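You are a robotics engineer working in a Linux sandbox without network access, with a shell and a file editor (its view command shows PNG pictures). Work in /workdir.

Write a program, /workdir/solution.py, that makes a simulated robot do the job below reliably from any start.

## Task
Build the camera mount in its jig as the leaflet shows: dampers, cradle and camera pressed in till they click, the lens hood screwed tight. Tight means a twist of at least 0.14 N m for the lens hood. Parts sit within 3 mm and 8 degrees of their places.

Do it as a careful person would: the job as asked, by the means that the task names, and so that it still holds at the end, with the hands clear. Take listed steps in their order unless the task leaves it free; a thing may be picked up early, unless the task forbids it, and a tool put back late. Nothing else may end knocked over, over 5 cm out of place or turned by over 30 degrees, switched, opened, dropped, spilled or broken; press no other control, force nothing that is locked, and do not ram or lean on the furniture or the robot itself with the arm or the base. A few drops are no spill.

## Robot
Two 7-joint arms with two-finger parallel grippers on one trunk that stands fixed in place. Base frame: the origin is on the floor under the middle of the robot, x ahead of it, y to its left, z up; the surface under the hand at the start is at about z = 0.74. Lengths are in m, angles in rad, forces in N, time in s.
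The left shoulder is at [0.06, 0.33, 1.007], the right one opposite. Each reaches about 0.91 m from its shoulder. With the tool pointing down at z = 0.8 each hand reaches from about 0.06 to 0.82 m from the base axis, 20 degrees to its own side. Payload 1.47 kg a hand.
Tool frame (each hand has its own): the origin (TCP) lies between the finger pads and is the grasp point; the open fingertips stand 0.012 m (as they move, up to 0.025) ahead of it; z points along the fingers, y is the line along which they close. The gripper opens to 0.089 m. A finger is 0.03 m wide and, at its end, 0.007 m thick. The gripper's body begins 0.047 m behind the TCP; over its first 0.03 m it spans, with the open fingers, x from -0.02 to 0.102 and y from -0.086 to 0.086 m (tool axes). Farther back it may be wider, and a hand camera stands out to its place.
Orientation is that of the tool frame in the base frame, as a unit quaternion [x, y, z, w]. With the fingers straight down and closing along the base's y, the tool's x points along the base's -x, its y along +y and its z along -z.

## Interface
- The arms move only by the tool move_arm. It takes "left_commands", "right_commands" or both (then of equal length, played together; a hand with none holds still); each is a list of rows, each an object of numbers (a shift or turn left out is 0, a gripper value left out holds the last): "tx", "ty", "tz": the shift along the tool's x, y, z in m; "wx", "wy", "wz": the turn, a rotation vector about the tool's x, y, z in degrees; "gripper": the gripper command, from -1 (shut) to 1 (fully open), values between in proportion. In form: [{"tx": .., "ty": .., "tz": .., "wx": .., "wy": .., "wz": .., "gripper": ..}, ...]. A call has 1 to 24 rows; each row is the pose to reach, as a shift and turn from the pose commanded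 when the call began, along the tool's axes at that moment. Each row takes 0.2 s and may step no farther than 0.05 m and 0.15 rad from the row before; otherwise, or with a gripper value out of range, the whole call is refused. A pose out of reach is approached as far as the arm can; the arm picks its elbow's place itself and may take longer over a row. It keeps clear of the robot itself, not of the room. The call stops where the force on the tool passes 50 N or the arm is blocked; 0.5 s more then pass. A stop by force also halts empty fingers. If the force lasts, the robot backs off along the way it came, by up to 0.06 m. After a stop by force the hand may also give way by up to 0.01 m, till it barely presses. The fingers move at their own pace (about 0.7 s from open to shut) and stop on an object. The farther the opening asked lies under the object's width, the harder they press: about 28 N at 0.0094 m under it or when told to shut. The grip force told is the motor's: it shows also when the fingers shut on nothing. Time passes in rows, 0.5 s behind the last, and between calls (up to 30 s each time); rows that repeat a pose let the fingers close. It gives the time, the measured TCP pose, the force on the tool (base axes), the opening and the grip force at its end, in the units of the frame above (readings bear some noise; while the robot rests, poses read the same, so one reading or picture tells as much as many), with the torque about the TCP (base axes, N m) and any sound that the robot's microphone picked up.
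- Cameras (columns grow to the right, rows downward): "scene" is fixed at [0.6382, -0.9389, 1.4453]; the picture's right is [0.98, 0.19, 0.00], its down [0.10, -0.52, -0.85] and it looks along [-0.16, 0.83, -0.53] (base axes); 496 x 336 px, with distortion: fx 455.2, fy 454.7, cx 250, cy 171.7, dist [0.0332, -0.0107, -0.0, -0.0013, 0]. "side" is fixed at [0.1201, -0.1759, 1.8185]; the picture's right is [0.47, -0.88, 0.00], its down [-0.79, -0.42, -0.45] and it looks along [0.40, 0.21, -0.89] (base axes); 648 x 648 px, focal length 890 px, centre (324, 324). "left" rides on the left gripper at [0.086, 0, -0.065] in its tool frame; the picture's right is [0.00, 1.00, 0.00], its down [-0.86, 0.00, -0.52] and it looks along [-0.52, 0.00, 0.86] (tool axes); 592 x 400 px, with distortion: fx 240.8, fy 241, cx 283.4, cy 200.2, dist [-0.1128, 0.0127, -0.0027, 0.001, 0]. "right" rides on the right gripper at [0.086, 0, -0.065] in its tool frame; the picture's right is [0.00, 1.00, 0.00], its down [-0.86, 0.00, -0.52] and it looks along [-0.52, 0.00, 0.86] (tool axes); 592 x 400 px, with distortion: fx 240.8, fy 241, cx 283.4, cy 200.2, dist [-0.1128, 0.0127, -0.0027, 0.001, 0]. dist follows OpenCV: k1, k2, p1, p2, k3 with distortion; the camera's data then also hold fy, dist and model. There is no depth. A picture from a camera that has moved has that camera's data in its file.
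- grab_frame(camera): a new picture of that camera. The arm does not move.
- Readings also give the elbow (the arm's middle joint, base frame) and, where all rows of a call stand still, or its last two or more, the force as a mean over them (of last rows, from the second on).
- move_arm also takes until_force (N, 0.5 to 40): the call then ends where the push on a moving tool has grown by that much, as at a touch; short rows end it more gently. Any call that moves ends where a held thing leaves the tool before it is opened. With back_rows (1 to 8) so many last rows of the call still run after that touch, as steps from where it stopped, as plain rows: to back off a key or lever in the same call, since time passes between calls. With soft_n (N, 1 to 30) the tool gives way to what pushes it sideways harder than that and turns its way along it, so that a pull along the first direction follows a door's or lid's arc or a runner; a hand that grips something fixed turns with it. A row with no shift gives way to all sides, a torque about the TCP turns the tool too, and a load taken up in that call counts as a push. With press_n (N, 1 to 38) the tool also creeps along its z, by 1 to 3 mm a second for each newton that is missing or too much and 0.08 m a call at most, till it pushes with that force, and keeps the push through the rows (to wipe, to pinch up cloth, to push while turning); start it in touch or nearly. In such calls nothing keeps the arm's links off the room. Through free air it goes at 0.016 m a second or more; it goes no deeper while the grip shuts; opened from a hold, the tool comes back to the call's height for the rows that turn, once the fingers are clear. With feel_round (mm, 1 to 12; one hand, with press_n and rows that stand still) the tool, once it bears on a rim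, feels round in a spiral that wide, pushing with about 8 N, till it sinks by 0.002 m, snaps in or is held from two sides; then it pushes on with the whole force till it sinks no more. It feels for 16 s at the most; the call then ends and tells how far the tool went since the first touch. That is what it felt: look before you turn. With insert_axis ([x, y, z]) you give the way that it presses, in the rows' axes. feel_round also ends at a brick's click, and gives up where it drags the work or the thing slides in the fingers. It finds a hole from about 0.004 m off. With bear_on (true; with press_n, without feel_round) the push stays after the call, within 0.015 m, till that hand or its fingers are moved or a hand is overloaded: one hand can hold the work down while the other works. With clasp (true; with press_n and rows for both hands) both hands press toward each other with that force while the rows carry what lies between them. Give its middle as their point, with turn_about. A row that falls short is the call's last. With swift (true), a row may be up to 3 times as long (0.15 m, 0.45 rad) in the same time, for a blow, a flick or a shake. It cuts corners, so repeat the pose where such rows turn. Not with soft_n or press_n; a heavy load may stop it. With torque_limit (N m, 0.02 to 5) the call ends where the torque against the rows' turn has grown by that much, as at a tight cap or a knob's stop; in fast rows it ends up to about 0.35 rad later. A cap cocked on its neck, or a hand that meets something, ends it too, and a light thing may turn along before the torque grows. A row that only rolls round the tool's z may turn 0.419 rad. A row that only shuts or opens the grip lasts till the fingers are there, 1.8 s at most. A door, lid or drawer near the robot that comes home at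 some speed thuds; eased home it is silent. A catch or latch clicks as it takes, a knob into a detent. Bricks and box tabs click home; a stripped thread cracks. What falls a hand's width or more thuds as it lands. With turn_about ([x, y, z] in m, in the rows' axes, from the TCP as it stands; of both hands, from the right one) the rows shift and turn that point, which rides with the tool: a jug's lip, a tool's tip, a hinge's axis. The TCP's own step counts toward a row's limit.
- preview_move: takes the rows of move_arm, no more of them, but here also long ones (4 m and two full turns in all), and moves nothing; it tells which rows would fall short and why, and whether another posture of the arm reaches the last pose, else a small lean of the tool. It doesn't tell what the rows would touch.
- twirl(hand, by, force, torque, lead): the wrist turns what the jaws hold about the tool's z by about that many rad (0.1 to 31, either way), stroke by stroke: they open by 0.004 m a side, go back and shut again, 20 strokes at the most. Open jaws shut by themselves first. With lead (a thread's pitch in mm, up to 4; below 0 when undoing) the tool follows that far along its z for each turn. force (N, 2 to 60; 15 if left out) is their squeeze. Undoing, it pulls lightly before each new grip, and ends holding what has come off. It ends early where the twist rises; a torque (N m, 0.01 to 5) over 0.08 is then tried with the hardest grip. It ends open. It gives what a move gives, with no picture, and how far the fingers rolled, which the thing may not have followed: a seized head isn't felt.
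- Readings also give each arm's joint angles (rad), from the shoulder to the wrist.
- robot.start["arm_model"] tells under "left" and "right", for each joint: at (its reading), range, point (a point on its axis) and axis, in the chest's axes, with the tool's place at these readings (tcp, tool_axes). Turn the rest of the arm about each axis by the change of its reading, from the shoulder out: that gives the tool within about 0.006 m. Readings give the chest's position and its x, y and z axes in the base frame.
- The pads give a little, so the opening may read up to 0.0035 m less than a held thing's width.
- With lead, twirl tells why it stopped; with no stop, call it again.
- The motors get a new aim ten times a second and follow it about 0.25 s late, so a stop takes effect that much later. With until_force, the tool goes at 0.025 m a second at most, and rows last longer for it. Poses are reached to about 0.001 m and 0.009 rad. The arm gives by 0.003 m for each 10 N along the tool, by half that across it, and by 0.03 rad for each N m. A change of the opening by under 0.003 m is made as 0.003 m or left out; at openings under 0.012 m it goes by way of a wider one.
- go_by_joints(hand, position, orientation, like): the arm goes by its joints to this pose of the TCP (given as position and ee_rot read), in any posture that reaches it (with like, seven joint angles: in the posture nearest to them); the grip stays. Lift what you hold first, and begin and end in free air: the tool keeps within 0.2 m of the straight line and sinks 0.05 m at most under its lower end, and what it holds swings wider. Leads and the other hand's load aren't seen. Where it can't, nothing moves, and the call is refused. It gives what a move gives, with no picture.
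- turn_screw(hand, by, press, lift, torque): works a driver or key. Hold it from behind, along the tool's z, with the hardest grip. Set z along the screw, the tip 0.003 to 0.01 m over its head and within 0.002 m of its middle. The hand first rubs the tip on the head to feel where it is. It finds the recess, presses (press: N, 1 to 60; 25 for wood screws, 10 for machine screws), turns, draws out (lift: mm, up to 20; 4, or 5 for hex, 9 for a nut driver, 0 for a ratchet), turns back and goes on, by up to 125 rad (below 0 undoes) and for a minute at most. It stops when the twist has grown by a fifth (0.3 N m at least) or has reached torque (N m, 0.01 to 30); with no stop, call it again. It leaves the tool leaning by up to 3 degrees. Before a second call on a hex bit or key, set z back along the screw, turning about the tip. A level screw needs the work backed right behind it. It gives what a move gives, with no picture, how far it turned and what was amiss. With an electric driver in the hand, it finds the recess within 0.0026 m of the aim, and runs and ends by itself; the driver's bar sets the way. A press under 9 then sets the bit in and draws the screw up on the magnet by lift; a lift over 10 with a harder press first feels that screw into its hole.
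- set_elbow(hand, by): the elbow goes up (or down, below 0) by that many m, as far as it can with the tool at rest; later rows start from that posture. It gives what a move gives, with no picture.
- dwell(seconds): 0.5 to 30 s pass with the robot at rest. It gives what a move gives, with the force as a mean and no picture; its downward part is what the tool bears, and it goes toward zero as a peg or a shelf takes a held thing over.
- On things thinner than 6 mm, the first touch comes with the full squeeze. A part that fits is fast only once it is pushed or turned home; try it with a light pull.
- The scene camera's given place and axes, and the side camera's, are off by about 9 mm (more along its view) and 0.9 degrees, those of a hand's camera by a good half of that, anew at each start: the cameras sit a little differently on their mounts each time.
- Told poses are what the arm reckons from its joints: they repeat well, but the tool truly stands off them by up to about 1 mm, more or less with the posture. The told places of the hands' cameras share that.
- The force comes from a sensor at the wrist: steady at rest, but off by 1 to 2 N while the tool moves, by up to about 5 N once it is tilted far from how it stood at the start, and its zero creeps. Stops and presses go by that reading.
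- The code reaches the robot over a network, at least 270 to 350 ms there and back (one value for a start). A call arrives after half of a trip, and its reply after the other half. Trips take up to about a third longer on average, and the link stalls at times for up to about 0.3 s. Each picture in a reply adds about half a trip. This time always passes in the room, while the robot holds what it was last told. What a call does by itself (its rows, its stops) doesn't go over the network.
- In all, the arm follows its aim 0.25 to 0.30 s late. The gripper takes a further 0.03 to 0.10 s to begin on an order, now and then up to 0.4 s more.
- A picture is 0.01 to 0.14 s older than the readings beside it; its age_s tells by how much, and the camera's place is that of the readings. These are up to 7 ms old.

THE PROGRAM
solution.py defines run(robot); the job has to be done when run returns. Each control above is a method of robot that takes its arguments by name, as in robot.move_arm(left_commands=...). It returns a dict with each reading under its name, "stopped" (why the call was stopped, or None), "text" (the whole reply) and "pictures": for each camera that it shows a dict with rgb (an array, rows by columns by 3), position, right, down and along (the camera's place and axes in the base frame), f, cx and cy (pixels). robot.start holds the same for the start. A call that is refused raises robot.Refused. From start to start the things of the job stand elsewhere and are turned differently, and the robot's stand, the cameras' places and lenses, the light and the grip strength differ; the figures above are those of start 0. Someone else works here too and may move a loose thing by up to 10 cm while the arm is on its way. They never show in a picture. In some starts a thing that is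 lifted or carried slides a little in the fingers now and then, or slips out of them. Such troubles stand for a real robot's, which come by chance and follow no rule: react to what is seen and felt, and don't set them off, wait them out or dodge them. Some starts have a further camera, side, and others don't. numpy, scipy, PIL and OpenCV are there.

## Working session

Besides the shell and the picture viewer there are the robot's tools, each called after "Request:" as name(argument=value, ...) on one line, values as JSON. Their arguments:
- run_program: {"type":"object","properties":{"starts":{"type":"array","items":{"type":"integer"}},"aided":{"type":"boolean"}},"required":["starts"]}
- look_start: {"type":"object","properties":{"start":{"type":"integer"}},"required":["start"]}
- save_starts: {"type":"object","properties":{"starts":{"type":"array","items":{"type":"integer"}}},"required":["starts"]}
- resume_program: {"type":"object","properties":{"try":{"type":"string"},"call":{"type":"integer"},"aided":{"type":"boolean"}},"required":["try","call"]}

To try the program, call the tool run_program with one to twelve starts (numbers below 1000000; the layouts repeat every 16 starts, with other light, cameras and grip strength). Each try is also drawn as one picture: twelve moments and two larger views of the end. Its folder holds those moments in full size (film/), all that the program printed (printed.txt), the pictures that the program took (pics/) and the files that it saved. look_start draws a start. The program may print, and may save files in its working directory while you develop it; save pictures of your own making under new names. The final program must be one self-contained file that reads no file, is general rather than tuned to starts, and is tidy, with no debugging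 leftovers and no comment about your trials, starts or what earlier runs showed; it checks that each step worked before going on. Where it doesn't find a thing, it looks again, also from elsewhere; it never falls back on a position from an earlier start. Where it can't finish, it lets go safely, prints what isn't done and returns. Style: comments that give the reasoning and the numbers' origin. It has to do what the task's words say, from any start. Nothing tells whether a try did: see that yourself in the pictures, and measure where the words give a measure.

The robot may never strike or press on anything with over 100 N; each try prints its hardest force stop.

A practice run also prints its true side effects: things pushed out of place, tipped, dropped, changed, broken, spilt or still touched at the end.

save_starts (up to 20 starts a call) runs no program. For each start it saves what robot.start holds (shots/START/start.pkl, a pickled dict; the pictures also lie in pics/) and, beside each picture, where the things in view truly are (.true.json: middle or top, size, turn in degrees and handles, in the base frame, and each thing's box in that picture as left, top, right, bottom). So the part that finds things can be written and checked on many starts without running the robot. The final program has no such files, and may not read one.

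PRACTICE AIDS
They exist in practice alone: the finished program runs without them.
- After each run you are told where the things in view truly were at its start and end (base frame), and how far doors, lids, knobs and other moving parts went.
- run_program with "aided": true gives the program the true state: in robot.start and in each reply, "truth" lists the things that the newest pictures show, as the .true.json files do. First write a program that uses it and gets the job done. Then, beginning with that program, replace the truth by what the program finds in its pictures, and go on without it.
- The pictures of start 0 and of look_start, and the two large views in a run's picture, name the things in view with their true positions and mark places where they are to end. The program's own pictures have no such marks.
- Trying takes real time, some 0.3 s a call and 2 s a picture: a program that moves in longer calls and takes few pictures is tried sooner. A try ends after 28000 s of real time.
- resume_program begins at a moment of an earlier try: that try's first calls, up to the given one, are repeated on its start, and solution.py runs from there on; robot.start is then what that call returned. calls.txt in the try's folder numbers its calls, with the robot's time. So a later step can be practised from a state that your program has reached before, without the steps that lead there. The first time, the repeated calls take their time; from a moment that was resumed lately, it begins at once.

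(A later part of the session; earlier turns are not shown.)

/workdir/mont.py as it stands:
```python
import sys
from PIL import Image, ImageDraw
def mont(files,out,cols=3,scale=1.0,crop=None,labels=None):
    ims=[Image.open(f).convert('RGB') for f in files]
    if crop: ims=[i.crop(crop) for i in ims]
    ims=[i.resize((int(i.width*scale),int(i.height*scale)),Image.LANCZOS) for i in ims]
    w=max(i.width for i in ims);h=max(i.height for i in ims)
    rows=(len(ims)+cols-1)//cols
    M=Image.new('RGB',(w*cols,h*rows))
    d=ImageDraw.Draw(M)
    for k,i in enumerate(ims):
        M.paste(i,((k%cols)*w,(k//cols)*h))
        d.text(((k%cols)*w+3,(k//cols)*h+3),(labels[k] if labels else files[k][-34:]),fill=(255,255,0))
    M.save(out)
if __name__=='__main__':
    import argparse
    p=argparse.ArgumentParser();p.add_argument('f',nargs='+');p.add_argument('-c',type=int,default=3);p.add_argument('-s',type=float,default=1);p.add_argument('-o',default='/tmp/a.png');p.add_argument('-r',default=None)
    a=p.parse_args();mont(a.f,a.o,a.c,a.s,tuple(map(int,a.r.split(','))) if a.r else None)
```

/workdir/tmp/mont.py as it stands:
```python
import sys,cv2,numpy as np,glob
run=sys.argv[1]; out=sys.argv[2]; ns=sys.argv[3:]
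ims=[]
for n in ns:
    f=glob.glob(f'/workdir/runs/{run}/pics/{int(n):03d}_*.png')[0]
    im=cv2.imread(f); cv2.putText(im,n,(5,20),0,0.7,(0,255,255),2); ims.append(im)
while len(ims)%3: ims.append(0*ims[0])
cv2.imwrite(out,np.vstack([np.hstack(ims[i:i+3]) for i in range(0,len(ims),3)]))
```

View /tmp/a.png

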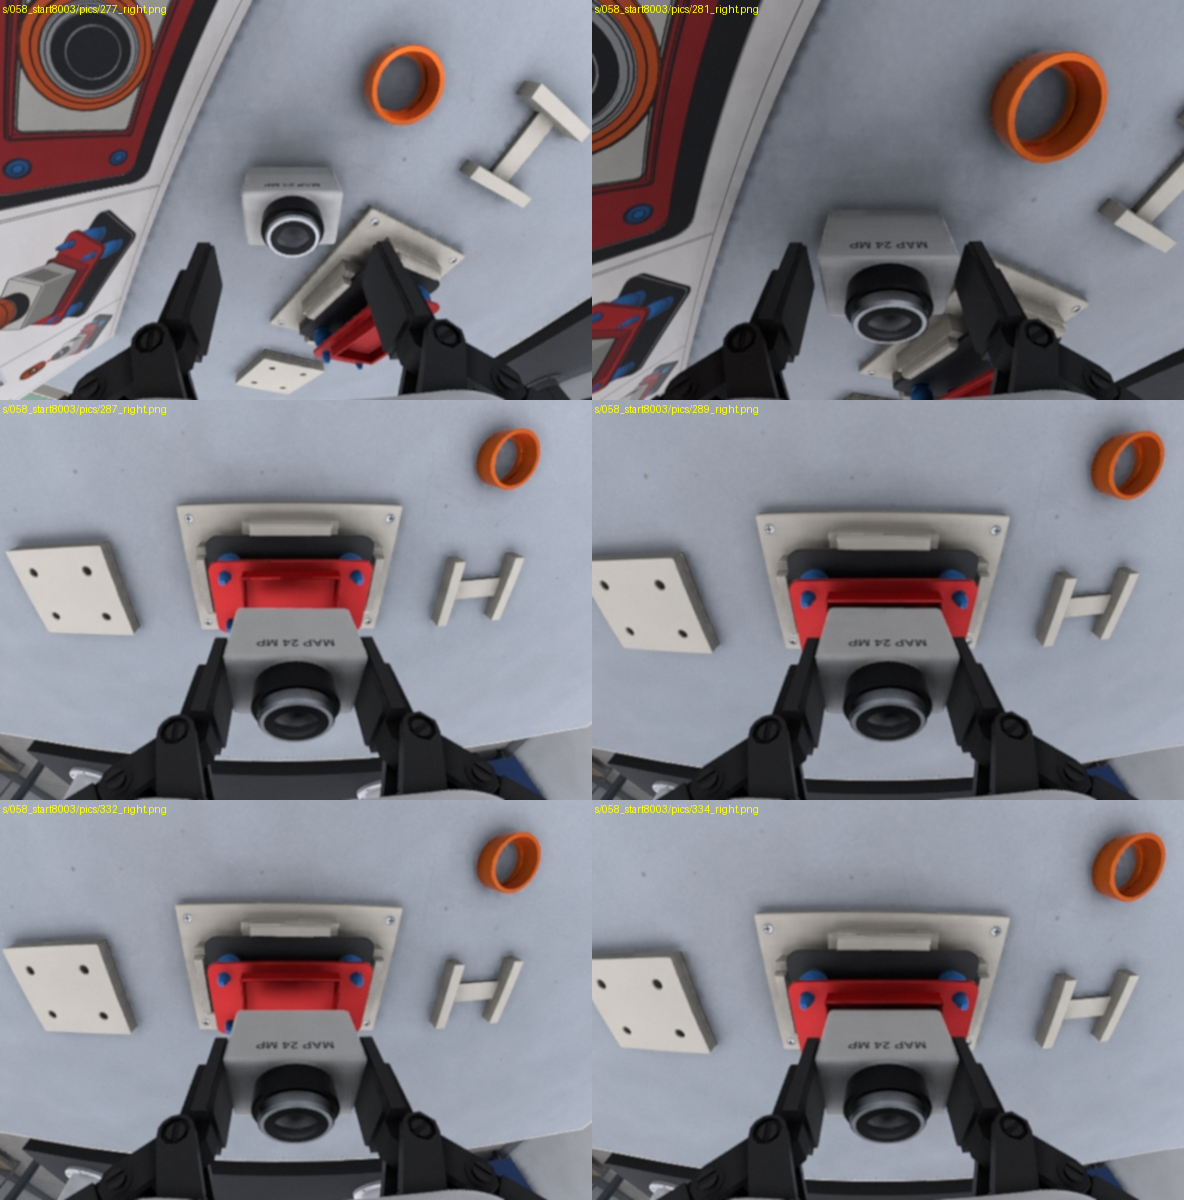

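Request:
run_program(starts=[8012,8013,8014,8015,8016,8017,8018,8019,8020,8021,8022,8023])

```text
start 8012: the program ran to its end; ended at 866 s after 414 calls; force stops 0; side effects: none; picture: runs/059_start8012/film.png
truly, at the start (base frame, m): rubber damper middle [0.666, 0.096, 0.749], turned -119.0 degrees; rubber damper middle [0.491, 0.304, 0.76], turned 43.0 degrees; rubber damper middle [0.441, -0.038, 0.76], turned 40.0 degrees; rubber damper middle [0.723, 0.01, 0.76], turned 128.0 degrees; camera cradle middle [0.687, -0.24, 0.747], turned -3.0 degrees; mapping camera middle [0.675, -0.386, 0.766], turned 16.0 degrees; lens hood middle [0.485, 0.032, 0.749], turned -63.0 degrees; damper holder middle [0.601, 0.133, 0.747], turned -118.0 degrees; cradle rest middle [0.55, -0.25, 0.747], turned -90.0 degrees; hanger plate middle [0.58, -0.06, 0.764], turned -90.0 degrees
truly, at the end (base frame, m): rubber damper middle [0.56, -0.103, 0.778], turned 20.0 degrees; rubber damper middle [0.598, -0.103, 0.778], turned 37.0 degrees; rubber damper middle [0.6, -0.017, 0.778], turned 33.0 degrees; rubber damper middle [0.562, -0.017, 0.778], turned 145.0 degrees; camera cradle middle [0.58, -0.06, 0.792], turned 89.0 degrees; mapping camera middle [0.58, -0.06, 0.814], turned 90.0 degrees; lens hood middle [0.58, -0.06, 0.844], turned -80.0 degrees
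The camera mount is built.

start 8013: the program ran to its end; ended at 735 s after 374 calls; force stops 0; side effects: none; picture: runs/059_start8013/film.png
truly, at the start (base frame, m): rubber damper middle [0.69, 0.198, 0.76], turned -4.0 degrees; rubber damper middle [0.737, 0.011, 0.76], turned 64.0 degrees; rubber damper middle [0.674, 0.358, 0.76], turned -33.0 degrees; rubber damper middle [0.756, 0.139, 0.76], turned -135.0 degrees; camera cradle middle [0.496, 0.088, 0.747], turned -172.0 degrees; mapping camera middle [0.752, -0.061, 0.766], turned -106.0 degrees; lens hood middle [0.519, -0.031, 0.749], turned -127.0 degrees; cradle rest middle [0.6, -0.15, 0.747], turned -90.0 degrees; damper holder middle [0.615, 0.245, 0.747], turned -90.0 degrees; hanger plate middle [0.63, 0.04, 0.764], turned -90.0 degrees
truly, at the end (base frame, m): rubber damper middle [0.612, 0.083, 0.778], turned -1.0 degrees; rubber damper middle [0.65, 0.083, 0.778], turned 62.0 degrees; rubber damper middle [0.61, -0.003, 0.778], turned -56.0 degrees; rubber damper middle [0.648, -0.003, 0.778], turned -148.0 degrees; camera cradle middle [0.63, 0.04, 0.792], turned -91.0 degrees; mapping camera middle [0.63, 0.04, 0.814], turned -92.0 degrees; lens hood middle [0.63, 0.04, 0.844], turned -111.0 degrees
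Setback: the left arm was stopped (stopped in row 7 (left hand): the held thing left the tool; the commanded pose is now the measured one)
The camera mount is built.

start 8014: the program ran to its end; ended at 979 s after 487 calls; force stops 0; side effects: none; picture: runs/059_start8014/film.png
truly, at the start (base frame, m): rubber damper middle [0.687, 0.363, 0.76], turned -121.0 degrees; rubber damper middle [0.511, 0.282, 0.76], turned 165.0 degrees; rubber damper middle [0.404, 0.205, 0.749], turned 179.0 degrees; rubber damper middle [0.567, 0.315, 0.76], turned -29.0 degrees; camera cradle middle [0.685, -0.226, 0.747], turned 3.0 degrees; mapping camera middle [0.688, 0.123, 0.766], turned -113.0 degrees; lens hood middle [0.631, -0.089, 0.749], turned -7.0 degrees; damper holder middle [0.43, 0.127, 0.747], turned -87.0 degrees; hanger plate middle [0.58, 0.04, 0.764], turned -90.0 degrees
truly, at the end (base frame, m): rubber damper middle [0.56, -0.003, 0.778], turned -86.0 degrees; rubber damper middle [0.562, 0.083, 0.778], turned 146.0 degrees; rubber damper middle [0.598, -0.003, 0.778], turned 134.0 degrees; rubber damper middle [0.6, 0.083, 0.778], turned -47.0 degrees; camera cradle middle [0.58, 0.04, 0.792], turned 89.0 degrees; mapping camera middle [0.58, 0.04, 0.814], turned 89.0 degrees; lens hood middle [0.58, 0.04, 0.844], turned -36.0 degrees
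Setback: the left arm was stopped (stopped in row 11 (left hand): the held thing left the tool; the commanded pose is now the measured one)
Setback: the left arm was stopped (stopped in row 10 (left hand): the held thing left the tool; the commanded pose is now the measured one)
The camera mount is built.

start 8015: the program ran to its end; ended at 923 s after 445 calls; force stops 0; side effects: none; picture: runs/059_start8015/film.png
truly, at the start (base frame, m): rubber damper middle [0.446, 0.12, 0.76], turned -3.0 degrees; rubber damper middle [0.653, 0.33, 0.76], turned 67.0 degrees; rubber damper middle [0.616, 0.156, 0.76], turned 136.0 degrees; rubber damper middle [0.454, 0.057, 0.76], turned 124.0 degrees; camera cradle middle [0.491, -0.225, 0.747], turned 77.0 degrees; mapping camera middle [0.733, 0.018, 0.766], turned 35.0 degrees; lens hood middle [0.724, 0.212, 0.749], turned 87.0 degrees; cradle rest middle [0.6, -0.15, 0.747], turned -90.0 degrees; damper holder middle [0.615, 0.245, 0.747], turned -90.0 degrees; hanger plate middle [0.63, 0.04, 0.764], turned -90.0 degrees
truly, at the end (base frame, m): rubber damper middle [0.612, 0.083, 0.778], turned -7.0 degrees; rubber damper middle [0.65, 0.083, 0.778], turned 69.0 degrees; rubber damper middle [0.648, -0.003, 0.778], turned 135.0 degrees; rubber damper middle [0.61, -0.003, 0.778], turned -46.0 degrees; camera cradle middle [0.63, 0.04, 0.792], turned 89.0 degrees; mapping camera middle [0.63, 0.04, 0.814], turned 89.0 degrees; lens hood middle [0.63, 0.04, 0.844], turned 119.0 degrees
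Setback: the left arm was stopped (stopped in row 6 (left hand): the held thing left the tool; the commanded pose is now the measured one)
Setback: the camera stays on the rim
The camera mount is built.

start 8016: the program ran to its end; ended at 673 s after 318 calls; force stops 0; side effects: none; picture: runs/059_start8016/film.png
truly, at the start (base frame, m): rubber damper middle [0.655, 0.236, 0.76], turned 63.0 degrees; rubber damper middle [0.431, 0.067, 0.76], turned 152.0 degrees; rubber damper middle [0.742, 0.134, 0.76], turned 13.0 degrees; rubber damper middle [0.529, 0.206, 0.76], turned 10.0 degrees; camera cradle middle [0.561, -0.196, 0.747], turned -64.0 degrees; mapping camera middle [0.672, -0.07, 0.766], turned 32.0 degrees; lens hood middle [0.463, 0.139, 0.749], turned -135.0 degrees; damper holder middle [0.565, 0.295, 0.747], turned -90.0 degrees; hanger plate middle [0.58, 0.09, 0.764], turned -90.0 degrees; cradle rest middle [0.55, -0.1, 0.747], turned -90.0 degrees
truly, at the end (base frame, m): rubber damper middle [0.6, 0.133, 0.778], turned 60.0 degrees; rubber damper middle [0.598, 0.047, 0.778], turned 150.0 degrees; rubber damper middle [0.56, 0.047, 0.778], turned -11.0 degrees; camera cradle middle [0.58, 0.09, 0.792], turned 89.0 degrees; mapping camera middle [0.58, 0.09, 0.814], turned 89.0 degrees; lens hood middle [0.58, 0.09, 0.844], turned -102.0 degrees
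The camera mount is built.

start 8017: the program ran to its end; ended at 654 s after 328 calls; force stops 0; side effects: none; picture: runs/059_start8017/film.png
truly, at the start (base frame, m): rubber damper middle [0.668, 0.106, 0.76], turned 142.0 degrees; rubber damper middle [0.706, 0.193, 0.76], turned 47.0 degrees; rubber damper middle [0.367, 0.21, 0.76], turned -130.0 degrees; rubber damper middle [0.469, 0.148, 0.76], turned 90.0 degrees; camera cradle middle [0.411, -0.064, 0.747], turned 31.0 degrees; mapping camera middle [0.635, -0.043, 0.766], turned 118.0 degrees; lens hood middle [0.442, 0.082, 0.749], turned -61.0 degrees; damper holder middle [0.565, 0.295, 0.747], turned -90.0 degrees; hanger plate middle [0.58, 0.09, 0.764], turned -90.0 degrees; cradle rest middle [0.55, -0.1, 0.747], turned -90.0 degrees
truly, at the end (base frame, m): rubber damper middle [0.56, 0.047, 0.778], turned 136.0 degrees; rubber damper middle [0.598, 0.047, 0.778], turned 87.0 degrees; rubber damper middle [0.562, 0.133, 0.778], turned -123.0 degrees; rubber damper middle [0.6, 0.133, 0.778], turned 100.0 degrees; camera cradle middle [0.58, 0.09, 0.792], turned 89.0 degrees; mapping camera middle [0.58, 0.09, 0.814], turned 89.0 degrees; lens hood middle [0.58, 0.09, 0.844], turned -57.0 degrees
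The camera mount is built.

start 8018: the program ran to its end; ended at 702 s after 348 calls; force stops 0; side effects: none; picture: runs/059_start8018/film.png
truly, at the start (base frame, m): rubber damper middle [0.716, 0.241, 0.76], turned 75.0 degrees; rubber damper middle [0.724, 0.305, 0.76], turned 10.0 degrees; rubber damper middle [0.457, 0.084, 0.76], turned -9.0 degrees; rubber damper middle [0.703, -0.071, 0.76], turned -146.0 degrees; camera cradle middle [0.617, -0.188, 0.76], turned -148.0 degrees; mapping camera middle [0.843, -0.16, 0.766], turned -70.0 degrees; lens hood middle [0.528, -0.048, 0.749], turned 111.0 degrees; cradle rest middle [0.6, -0.15, 0.747], turned -90.0 degrees; hanger plate middle [0.63, 0.04, 0.764], turned -90.0 degrees
truly, at the end (base frame, m): rubber damper middle [0.65, 0.083, 0.778], turned 99.0 degrees; rubber damper middle [0.648, -0.003, 0.778], turned -25.0 degrees; rubber damper middle [0.612, 0.083, 0.778], turned -14.0 degrees; rubber damper middle [0.61, -0.003, 0.778], turned -153.0 degrees; camera cradle middle [0.63, 0.04, 0.792], turned -91.0 degrees; mapping camera middle [0.63, 0.04, 0.814], turned -91.0 degrees; lens hood middle [0.63, 0.04, 0.844], turned 102.0 degrees
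The camera mount is built.

start 8019: the program ran to its end; ended at 675 s after 334 calls; force stops 0; side effects: none; picture: runs/059_start8019/film.png
truly, at the start (base frame, m): rubber damper middle [0.667, 0.042, 0.76], turned -12.0 degrees; rubber damper middle [0.701, -0.109, 0.76], turned 90.0 degrees; rubber damper middle [0.558, 0.197, 0.76], turned 61.0 degrees; rubber damper middle [0.467, -0.041, 0.76], turned -52.0 degrees; camera cradle middle [0.543, -0.256, 0.76], turned -158.0 degrees; mapping camera middle [0.695, -0.176, 0.766], turned 28.0 degrees; lens hood middle [0.676, -0.269, 0.749], turned 30.0 degrees; damper holder middle [0.565, 0.095, 0.747], turned -90.0 degrees; hanger plate middle [0.58, -0.11, 0.764], turned -90.0 degrees; cradle rest middle [0.565, -0.287, 0.747], turned -85.0 degrees
truly, at the end (base frame, m): rubber damper middle [0.6, -0.067, 0.778], turned 14.0 degrees; rubber damper middle [0.598, -0.153, 0.778], turned 67.0 degrees; rubber damper middle [0.56, -0.153, 0.778], turned 49.0 degrees; rubber damper middle [0.562, -0.067, 0.778], turned -62.0 degrees; camera cradle middle [0.58, -0.11, 0.792], turned -91.0 degrees; mapping camera middle [0.58, -0.11, 0.814], turned 89.0 degrees; lens hood middle [0.58, -0.11, 0.844], turned 20.0 degrees
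The camera mount is built.

start 8020: the program ran to its end; ended at 863 s after 437 calls; force stops 0; side effects: none; picture: runs/059_start8020/film.png
truly, at the start (base frame, m): rubber damper middle [0.743, 0.3, 0.76], turned 115.0 degrees; rubber damper middle [0.44, 0.162, 0.76], turned 83.0 degrees; rubber damper middle [0.759, 0.397, 0.76], turned -15.0 degrees; rubber damper middle [0.524, 0.126, 0.76], turned -16.0 degrees; camera cradle middle [0.655, -0.262, 0.747], turned 99.0 degrees; mapping camera middle [0.801, -0.187, 0.766], turned 159.0 degrees; lens hood middle [0.728, 0.083, 0.749], turned 7.0 degrees; cradle rest middle [0.6, -0.1, 0.747], turned -90.0 degrees; hanger plate middle [0.63, 0.09, 0.764], turned -90.0 degrees
truly, at the end (base frame, m): rubber damper middle [0.612, 0.133, 0.778], turned 106.0 degrees; rubber damper middle [0.65, 0.133, 0.778], turned 87.0 degrees; rubber damper middle [0.648, 0.047, 0.778], turned -36.0 degrees; rubber damper middle [0.61, 0.047, 0.778], turned -18.0 degrees; camera cradle middle [0.63, 0.09, 0.792], turned 89.0 degrees; mapping camera middle [0.63, 0.09, 0.814], turned -91.0 degrees; lens hood middle [0.63, 0.09, 0.844], turned -44.0 degrees
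Setback: the right arm was stopped (stopped in row 1 (right hand): the held thing left the tool; the commanded pose is now the measured one)
Setback: the cradle is not where it was
Setback: the left arm was stopped (stopped in row 3 (left hand): the held thing left the tool; the commanded pose is now the measured one)
The camera mount is built.

start 8021: the program ran to its end; ended at 762 s after 373 calls; force stops 0; side effects: none; picture: runs/059_start8021/film.png
truly, at the start (base frame, m): rubber damper middle [0.734, -0.183, 0.76], turned 153.0 degrees; rubber damper middle [0.657, -0.18, 0.76], turned -96.0 degrees; rubber damper middle [0.707, 0.2, 0.76], turned 80.0 degrees; rubber damper middle [0.55, -0.184, 0.76], turned 9.0 degrees; camera cradle middle [0.497, 0.006, 0.747], turned 25.0 degrees; mapping camera middle [0.685, -0.252, 0.766], turned -40.0 degrees; lens hood middle [0.771, -0.003, 0.749], turned -31.0 degrees; damper holder middle [0.615, 0.145, 0.747], turned -90.0 degrees; hanger plate middle [0.63, -0.06, 0.764], turned -90.0 degrees; cradle rest middle [0.6, -0.25, 0.747], turned -90.0 degrees
truly, at the end (base frame, m): rubber damper middle [0.61, -0.103, 0.778], turned 155.0 degrees; rubber damper middle [0.612, -0.017, 0.778], turned -80.0 degrees; rubber damper middle [0.65, -0.017, 0.778], turned 103.0 degrees; rubber damper middle [0.648, -0.103, 0.778], turned 14.0 degrees; camera cradle middle [0.63, -0.06, 0.792], turned 89.0 degrees; mapping camera middle [0.63, -0.06, 0.814], turned 89.0 degrees; lens hood middle [0.63, -0.06, 0.844], turned -15.0 degrees
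Setback: the right arm was stopped (stopped in row 5 (right hand): the held thing left the tool; the commanded pose is now the measured one)
The camera mount is built.

start 8022: the program ran to its end; ended at 717 s after 357 calls; force stops 0; side effects: none; picture: runs/059_start8022/film.png
truly, at the start (base frame, m): rubber damper middle [0.653, 0.114, 0.76], turned -87.0 degrees; rubber damper middle [0.49, 0.066, 0.76], turned 98.0 degrees; rubber damper middle [0.468, -0.002, 0.76], turned -107.0 degrees; rubber damper middle [0.697, 0.168, 0.76], turned -37.0 degrees; camera cradle middle [0.523, -0.215, 0.76], turned -119.0 degrees; mapping camera middle [0.699, -0.093, 0.766], turned -78.0 degrees; lens hood middle [0.659, 0.245, 0.749], turned -28.0 degrees; cradle rest middle [0.55, -0.2, 0.747], turned -90.0 degrees; hanger plate middle [0.58, -0.01, 0.764], turned -90.0 degrees
truly, at the end (base frame, m): rubber damper middle [0.562, 0.033, 0.778], turned -71.0 degrees; rubber damper middle [0.6, 0.033, 0.778], turned 94.0 degrees; rubber damper middle [0.56, -0.053, 0.778], turned -123.0 degrees; rubber damper middle [0.598, -0.053, 0.778], turned 10.0 degrees; camera cradle middle [0.58, -0.01, 0.792], turned -91.0 degrees; mapping camera middle [0.58, -0.01, 0.814], turned -91.0 degrees; lens hood middle [0.58, -0.01, 0.844], turned -83.0 degrees
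The camera mount is built.

start 8023: the program ran to its end; ended at 714 s after 352 calls; force stops 0; side effects: none; picture: runs/059_start8023/film.png
truly, at the start (base frame, m): rubber damper middle [0.55, 0.105, 0.76], turned 72.0 degrees; rubber damper middle [0.508, 0.15, 0.76], turned 32.0 degrees; rubber damper middle [0.729, -0.101, 0.76], turned -68.0 degrees; rubber damper middle [0.56, 0.15, 0.76], turned -98.0 degrees; camera cradle middle [0.581, -0.157, 0.756], turned -36.0 degrees; mapping camera middle [0.777, -0.197, 0.766], turned -82.0 degrees; lens hood middle [0.675, 0.374, 0.749], turned -59.0 degrees; damper holder middle [0.665, 0.245, 0.747], turned -90.0 degrees; hanger plate middle [0.68, 0.04, 0.764], turned -90.0 degrees
truly, at the end (base frame, m): rubber damper middle [0.66, -0.003, 0.778], turned 74.0 degrees; rubber damper middle [0.7, 0.083, 0.778], turned 42.0 degrees; rubber damper middle [0.698, -0.003, 0.778], turned -84.0 degrees; rubber damper middle [0.662, 0.083, 0.778], turned -90.0 degrees; camera cradle middle [0.68, 0.04, 0.792], turned -91.0 degrees; mapping camera middle [0.68, 0.04, 0.814], turned -91.0 degrees; lens hood middle [0.68, 0.04, 0.844], turned -87.0 degrees
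The camera mount is built.
```

```bash
cd /workdir && P=runs/059_start8016/pics; ls $P | grep png | tail -22 | tr '\n' ' '; F=$(ls $P/*.png | tail -20); set -- $F; python3 mont.py ${1} ${2} ${9} ${10} ${17} ${18} -c 2 -o /tmp/a.png; ls runs/059_start8016/film
```

```text
249_right.png 251_right.png 253_right.png 255_right.png 258_right.png 262_right.png 267_right.png 269_right.png 286_right.png 289_right.png 294_left.png 296_left.png 299_left.png 302_left.png 305_left.png 308_left.png 315_left.png 317_left.png 326_left.png 328_left.png 331_left.png 336_left.png 00_0s.png
01_26s.png
02_64s.png
03_94s.png
04_125s.png
05_161s.png
06_214s.png
07_266s.png
08_330s.png
09_416s.png
10_542s.png
11_673s.png
```

View /tmp/a.png

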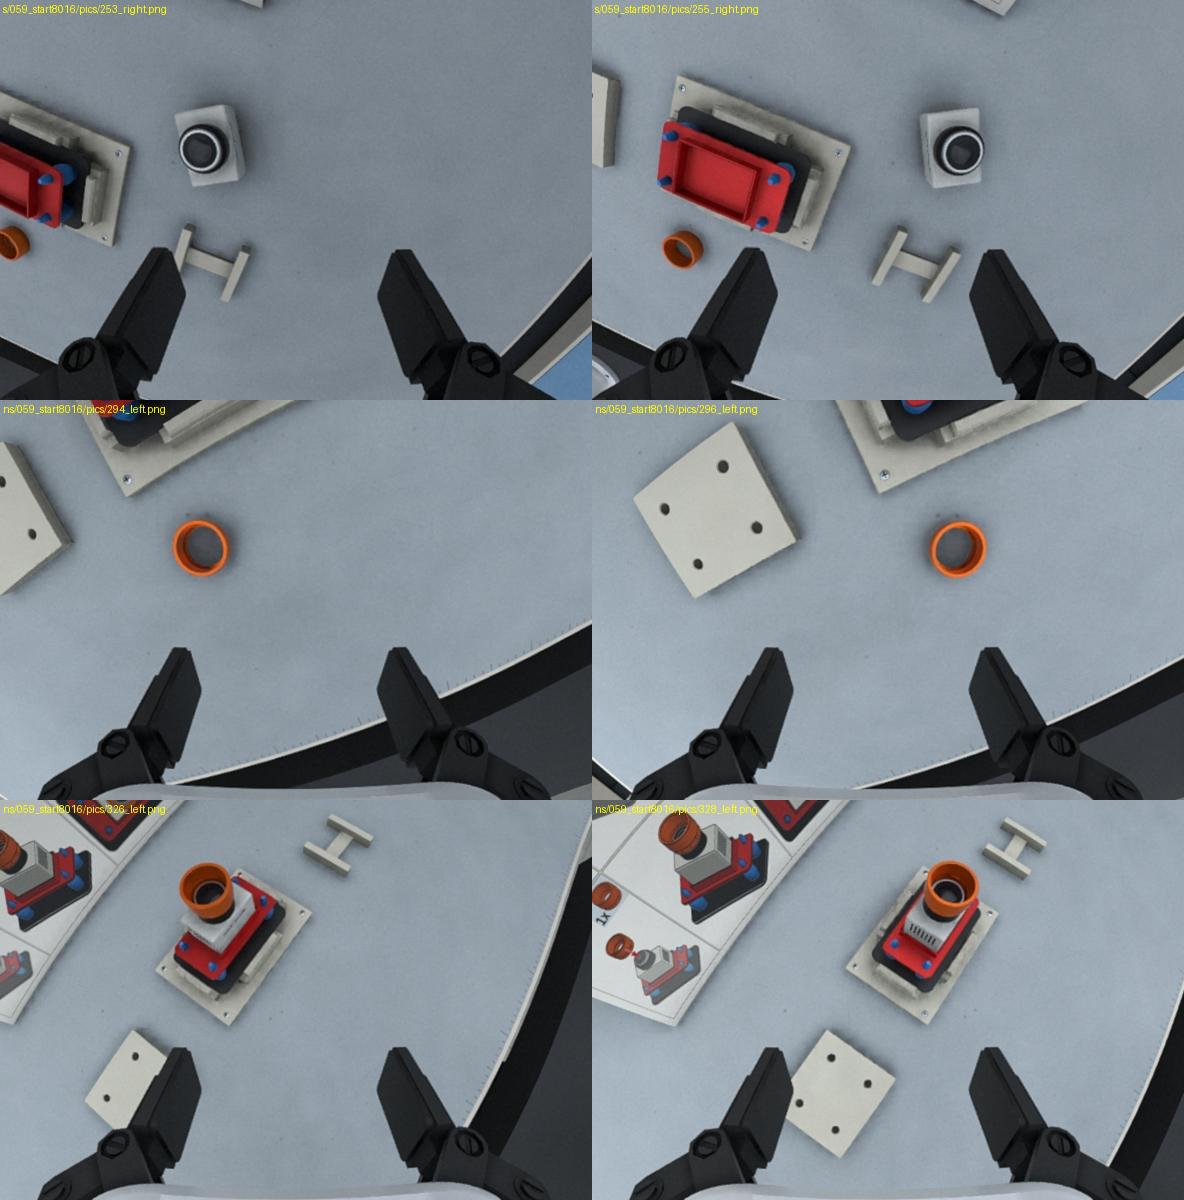

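View /workdir/runs/059_start8016/film.png

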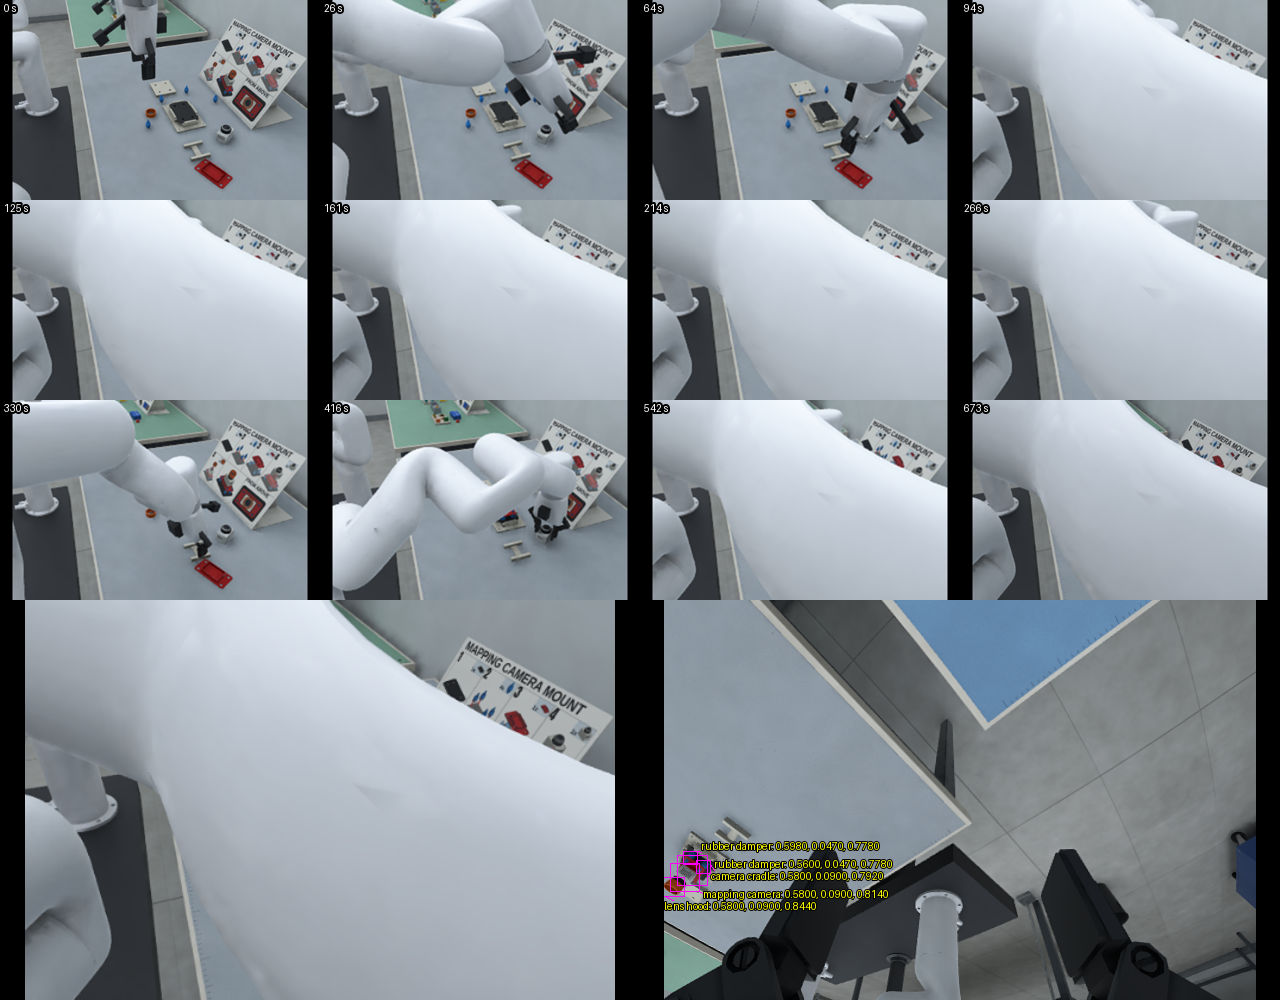

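```bash
cd /workdir && md5sum solution.py runs/058_start8000/solution.py runs/059_start8023/solution.py && cp solution.py final_059.py; grep -n -i -E "open\(|pickle|truth|imread|np\.load|DEV|TODO|trial|start [0-9]|earlier run" solution.py; grep -n "print(" solution.py; cat runs/05[89]_start*/printed.txt | cut -c1-60 | sed 's/(stopped.*//' | sort | uniq -c; grep -l "held thing left" runs/05[89]_start*/printed.txt | wc -l
```

```text
5fce23d402d2e0457ccf41b5c3fedbc8  solution.py
5fce23d402d2e0457ccf41b5c3fedbc8  runs/058_start8000/solution.py
5fce23d402d2e0457ccf41b5c3fedbc8  runs/059_start8023/solution.py
1662:            print(f"The {kind.name} was pressed three times, but no click was heard.")
1764:            print("Setback:", trouble)
1782:    print("Not done: " + "; ".join(job.undone()) if job.undone() else "The camera mount is built.")
      1 Setback: no loose cradle was where it had been seen
      2 Setback: the camera stays on the rim
      3 Setback: the cradle is not where it was
      7 Setback: the left arm was stopped 
      5 Setback: the right arm was stopped 
     24 The camera mount is built.
7
```

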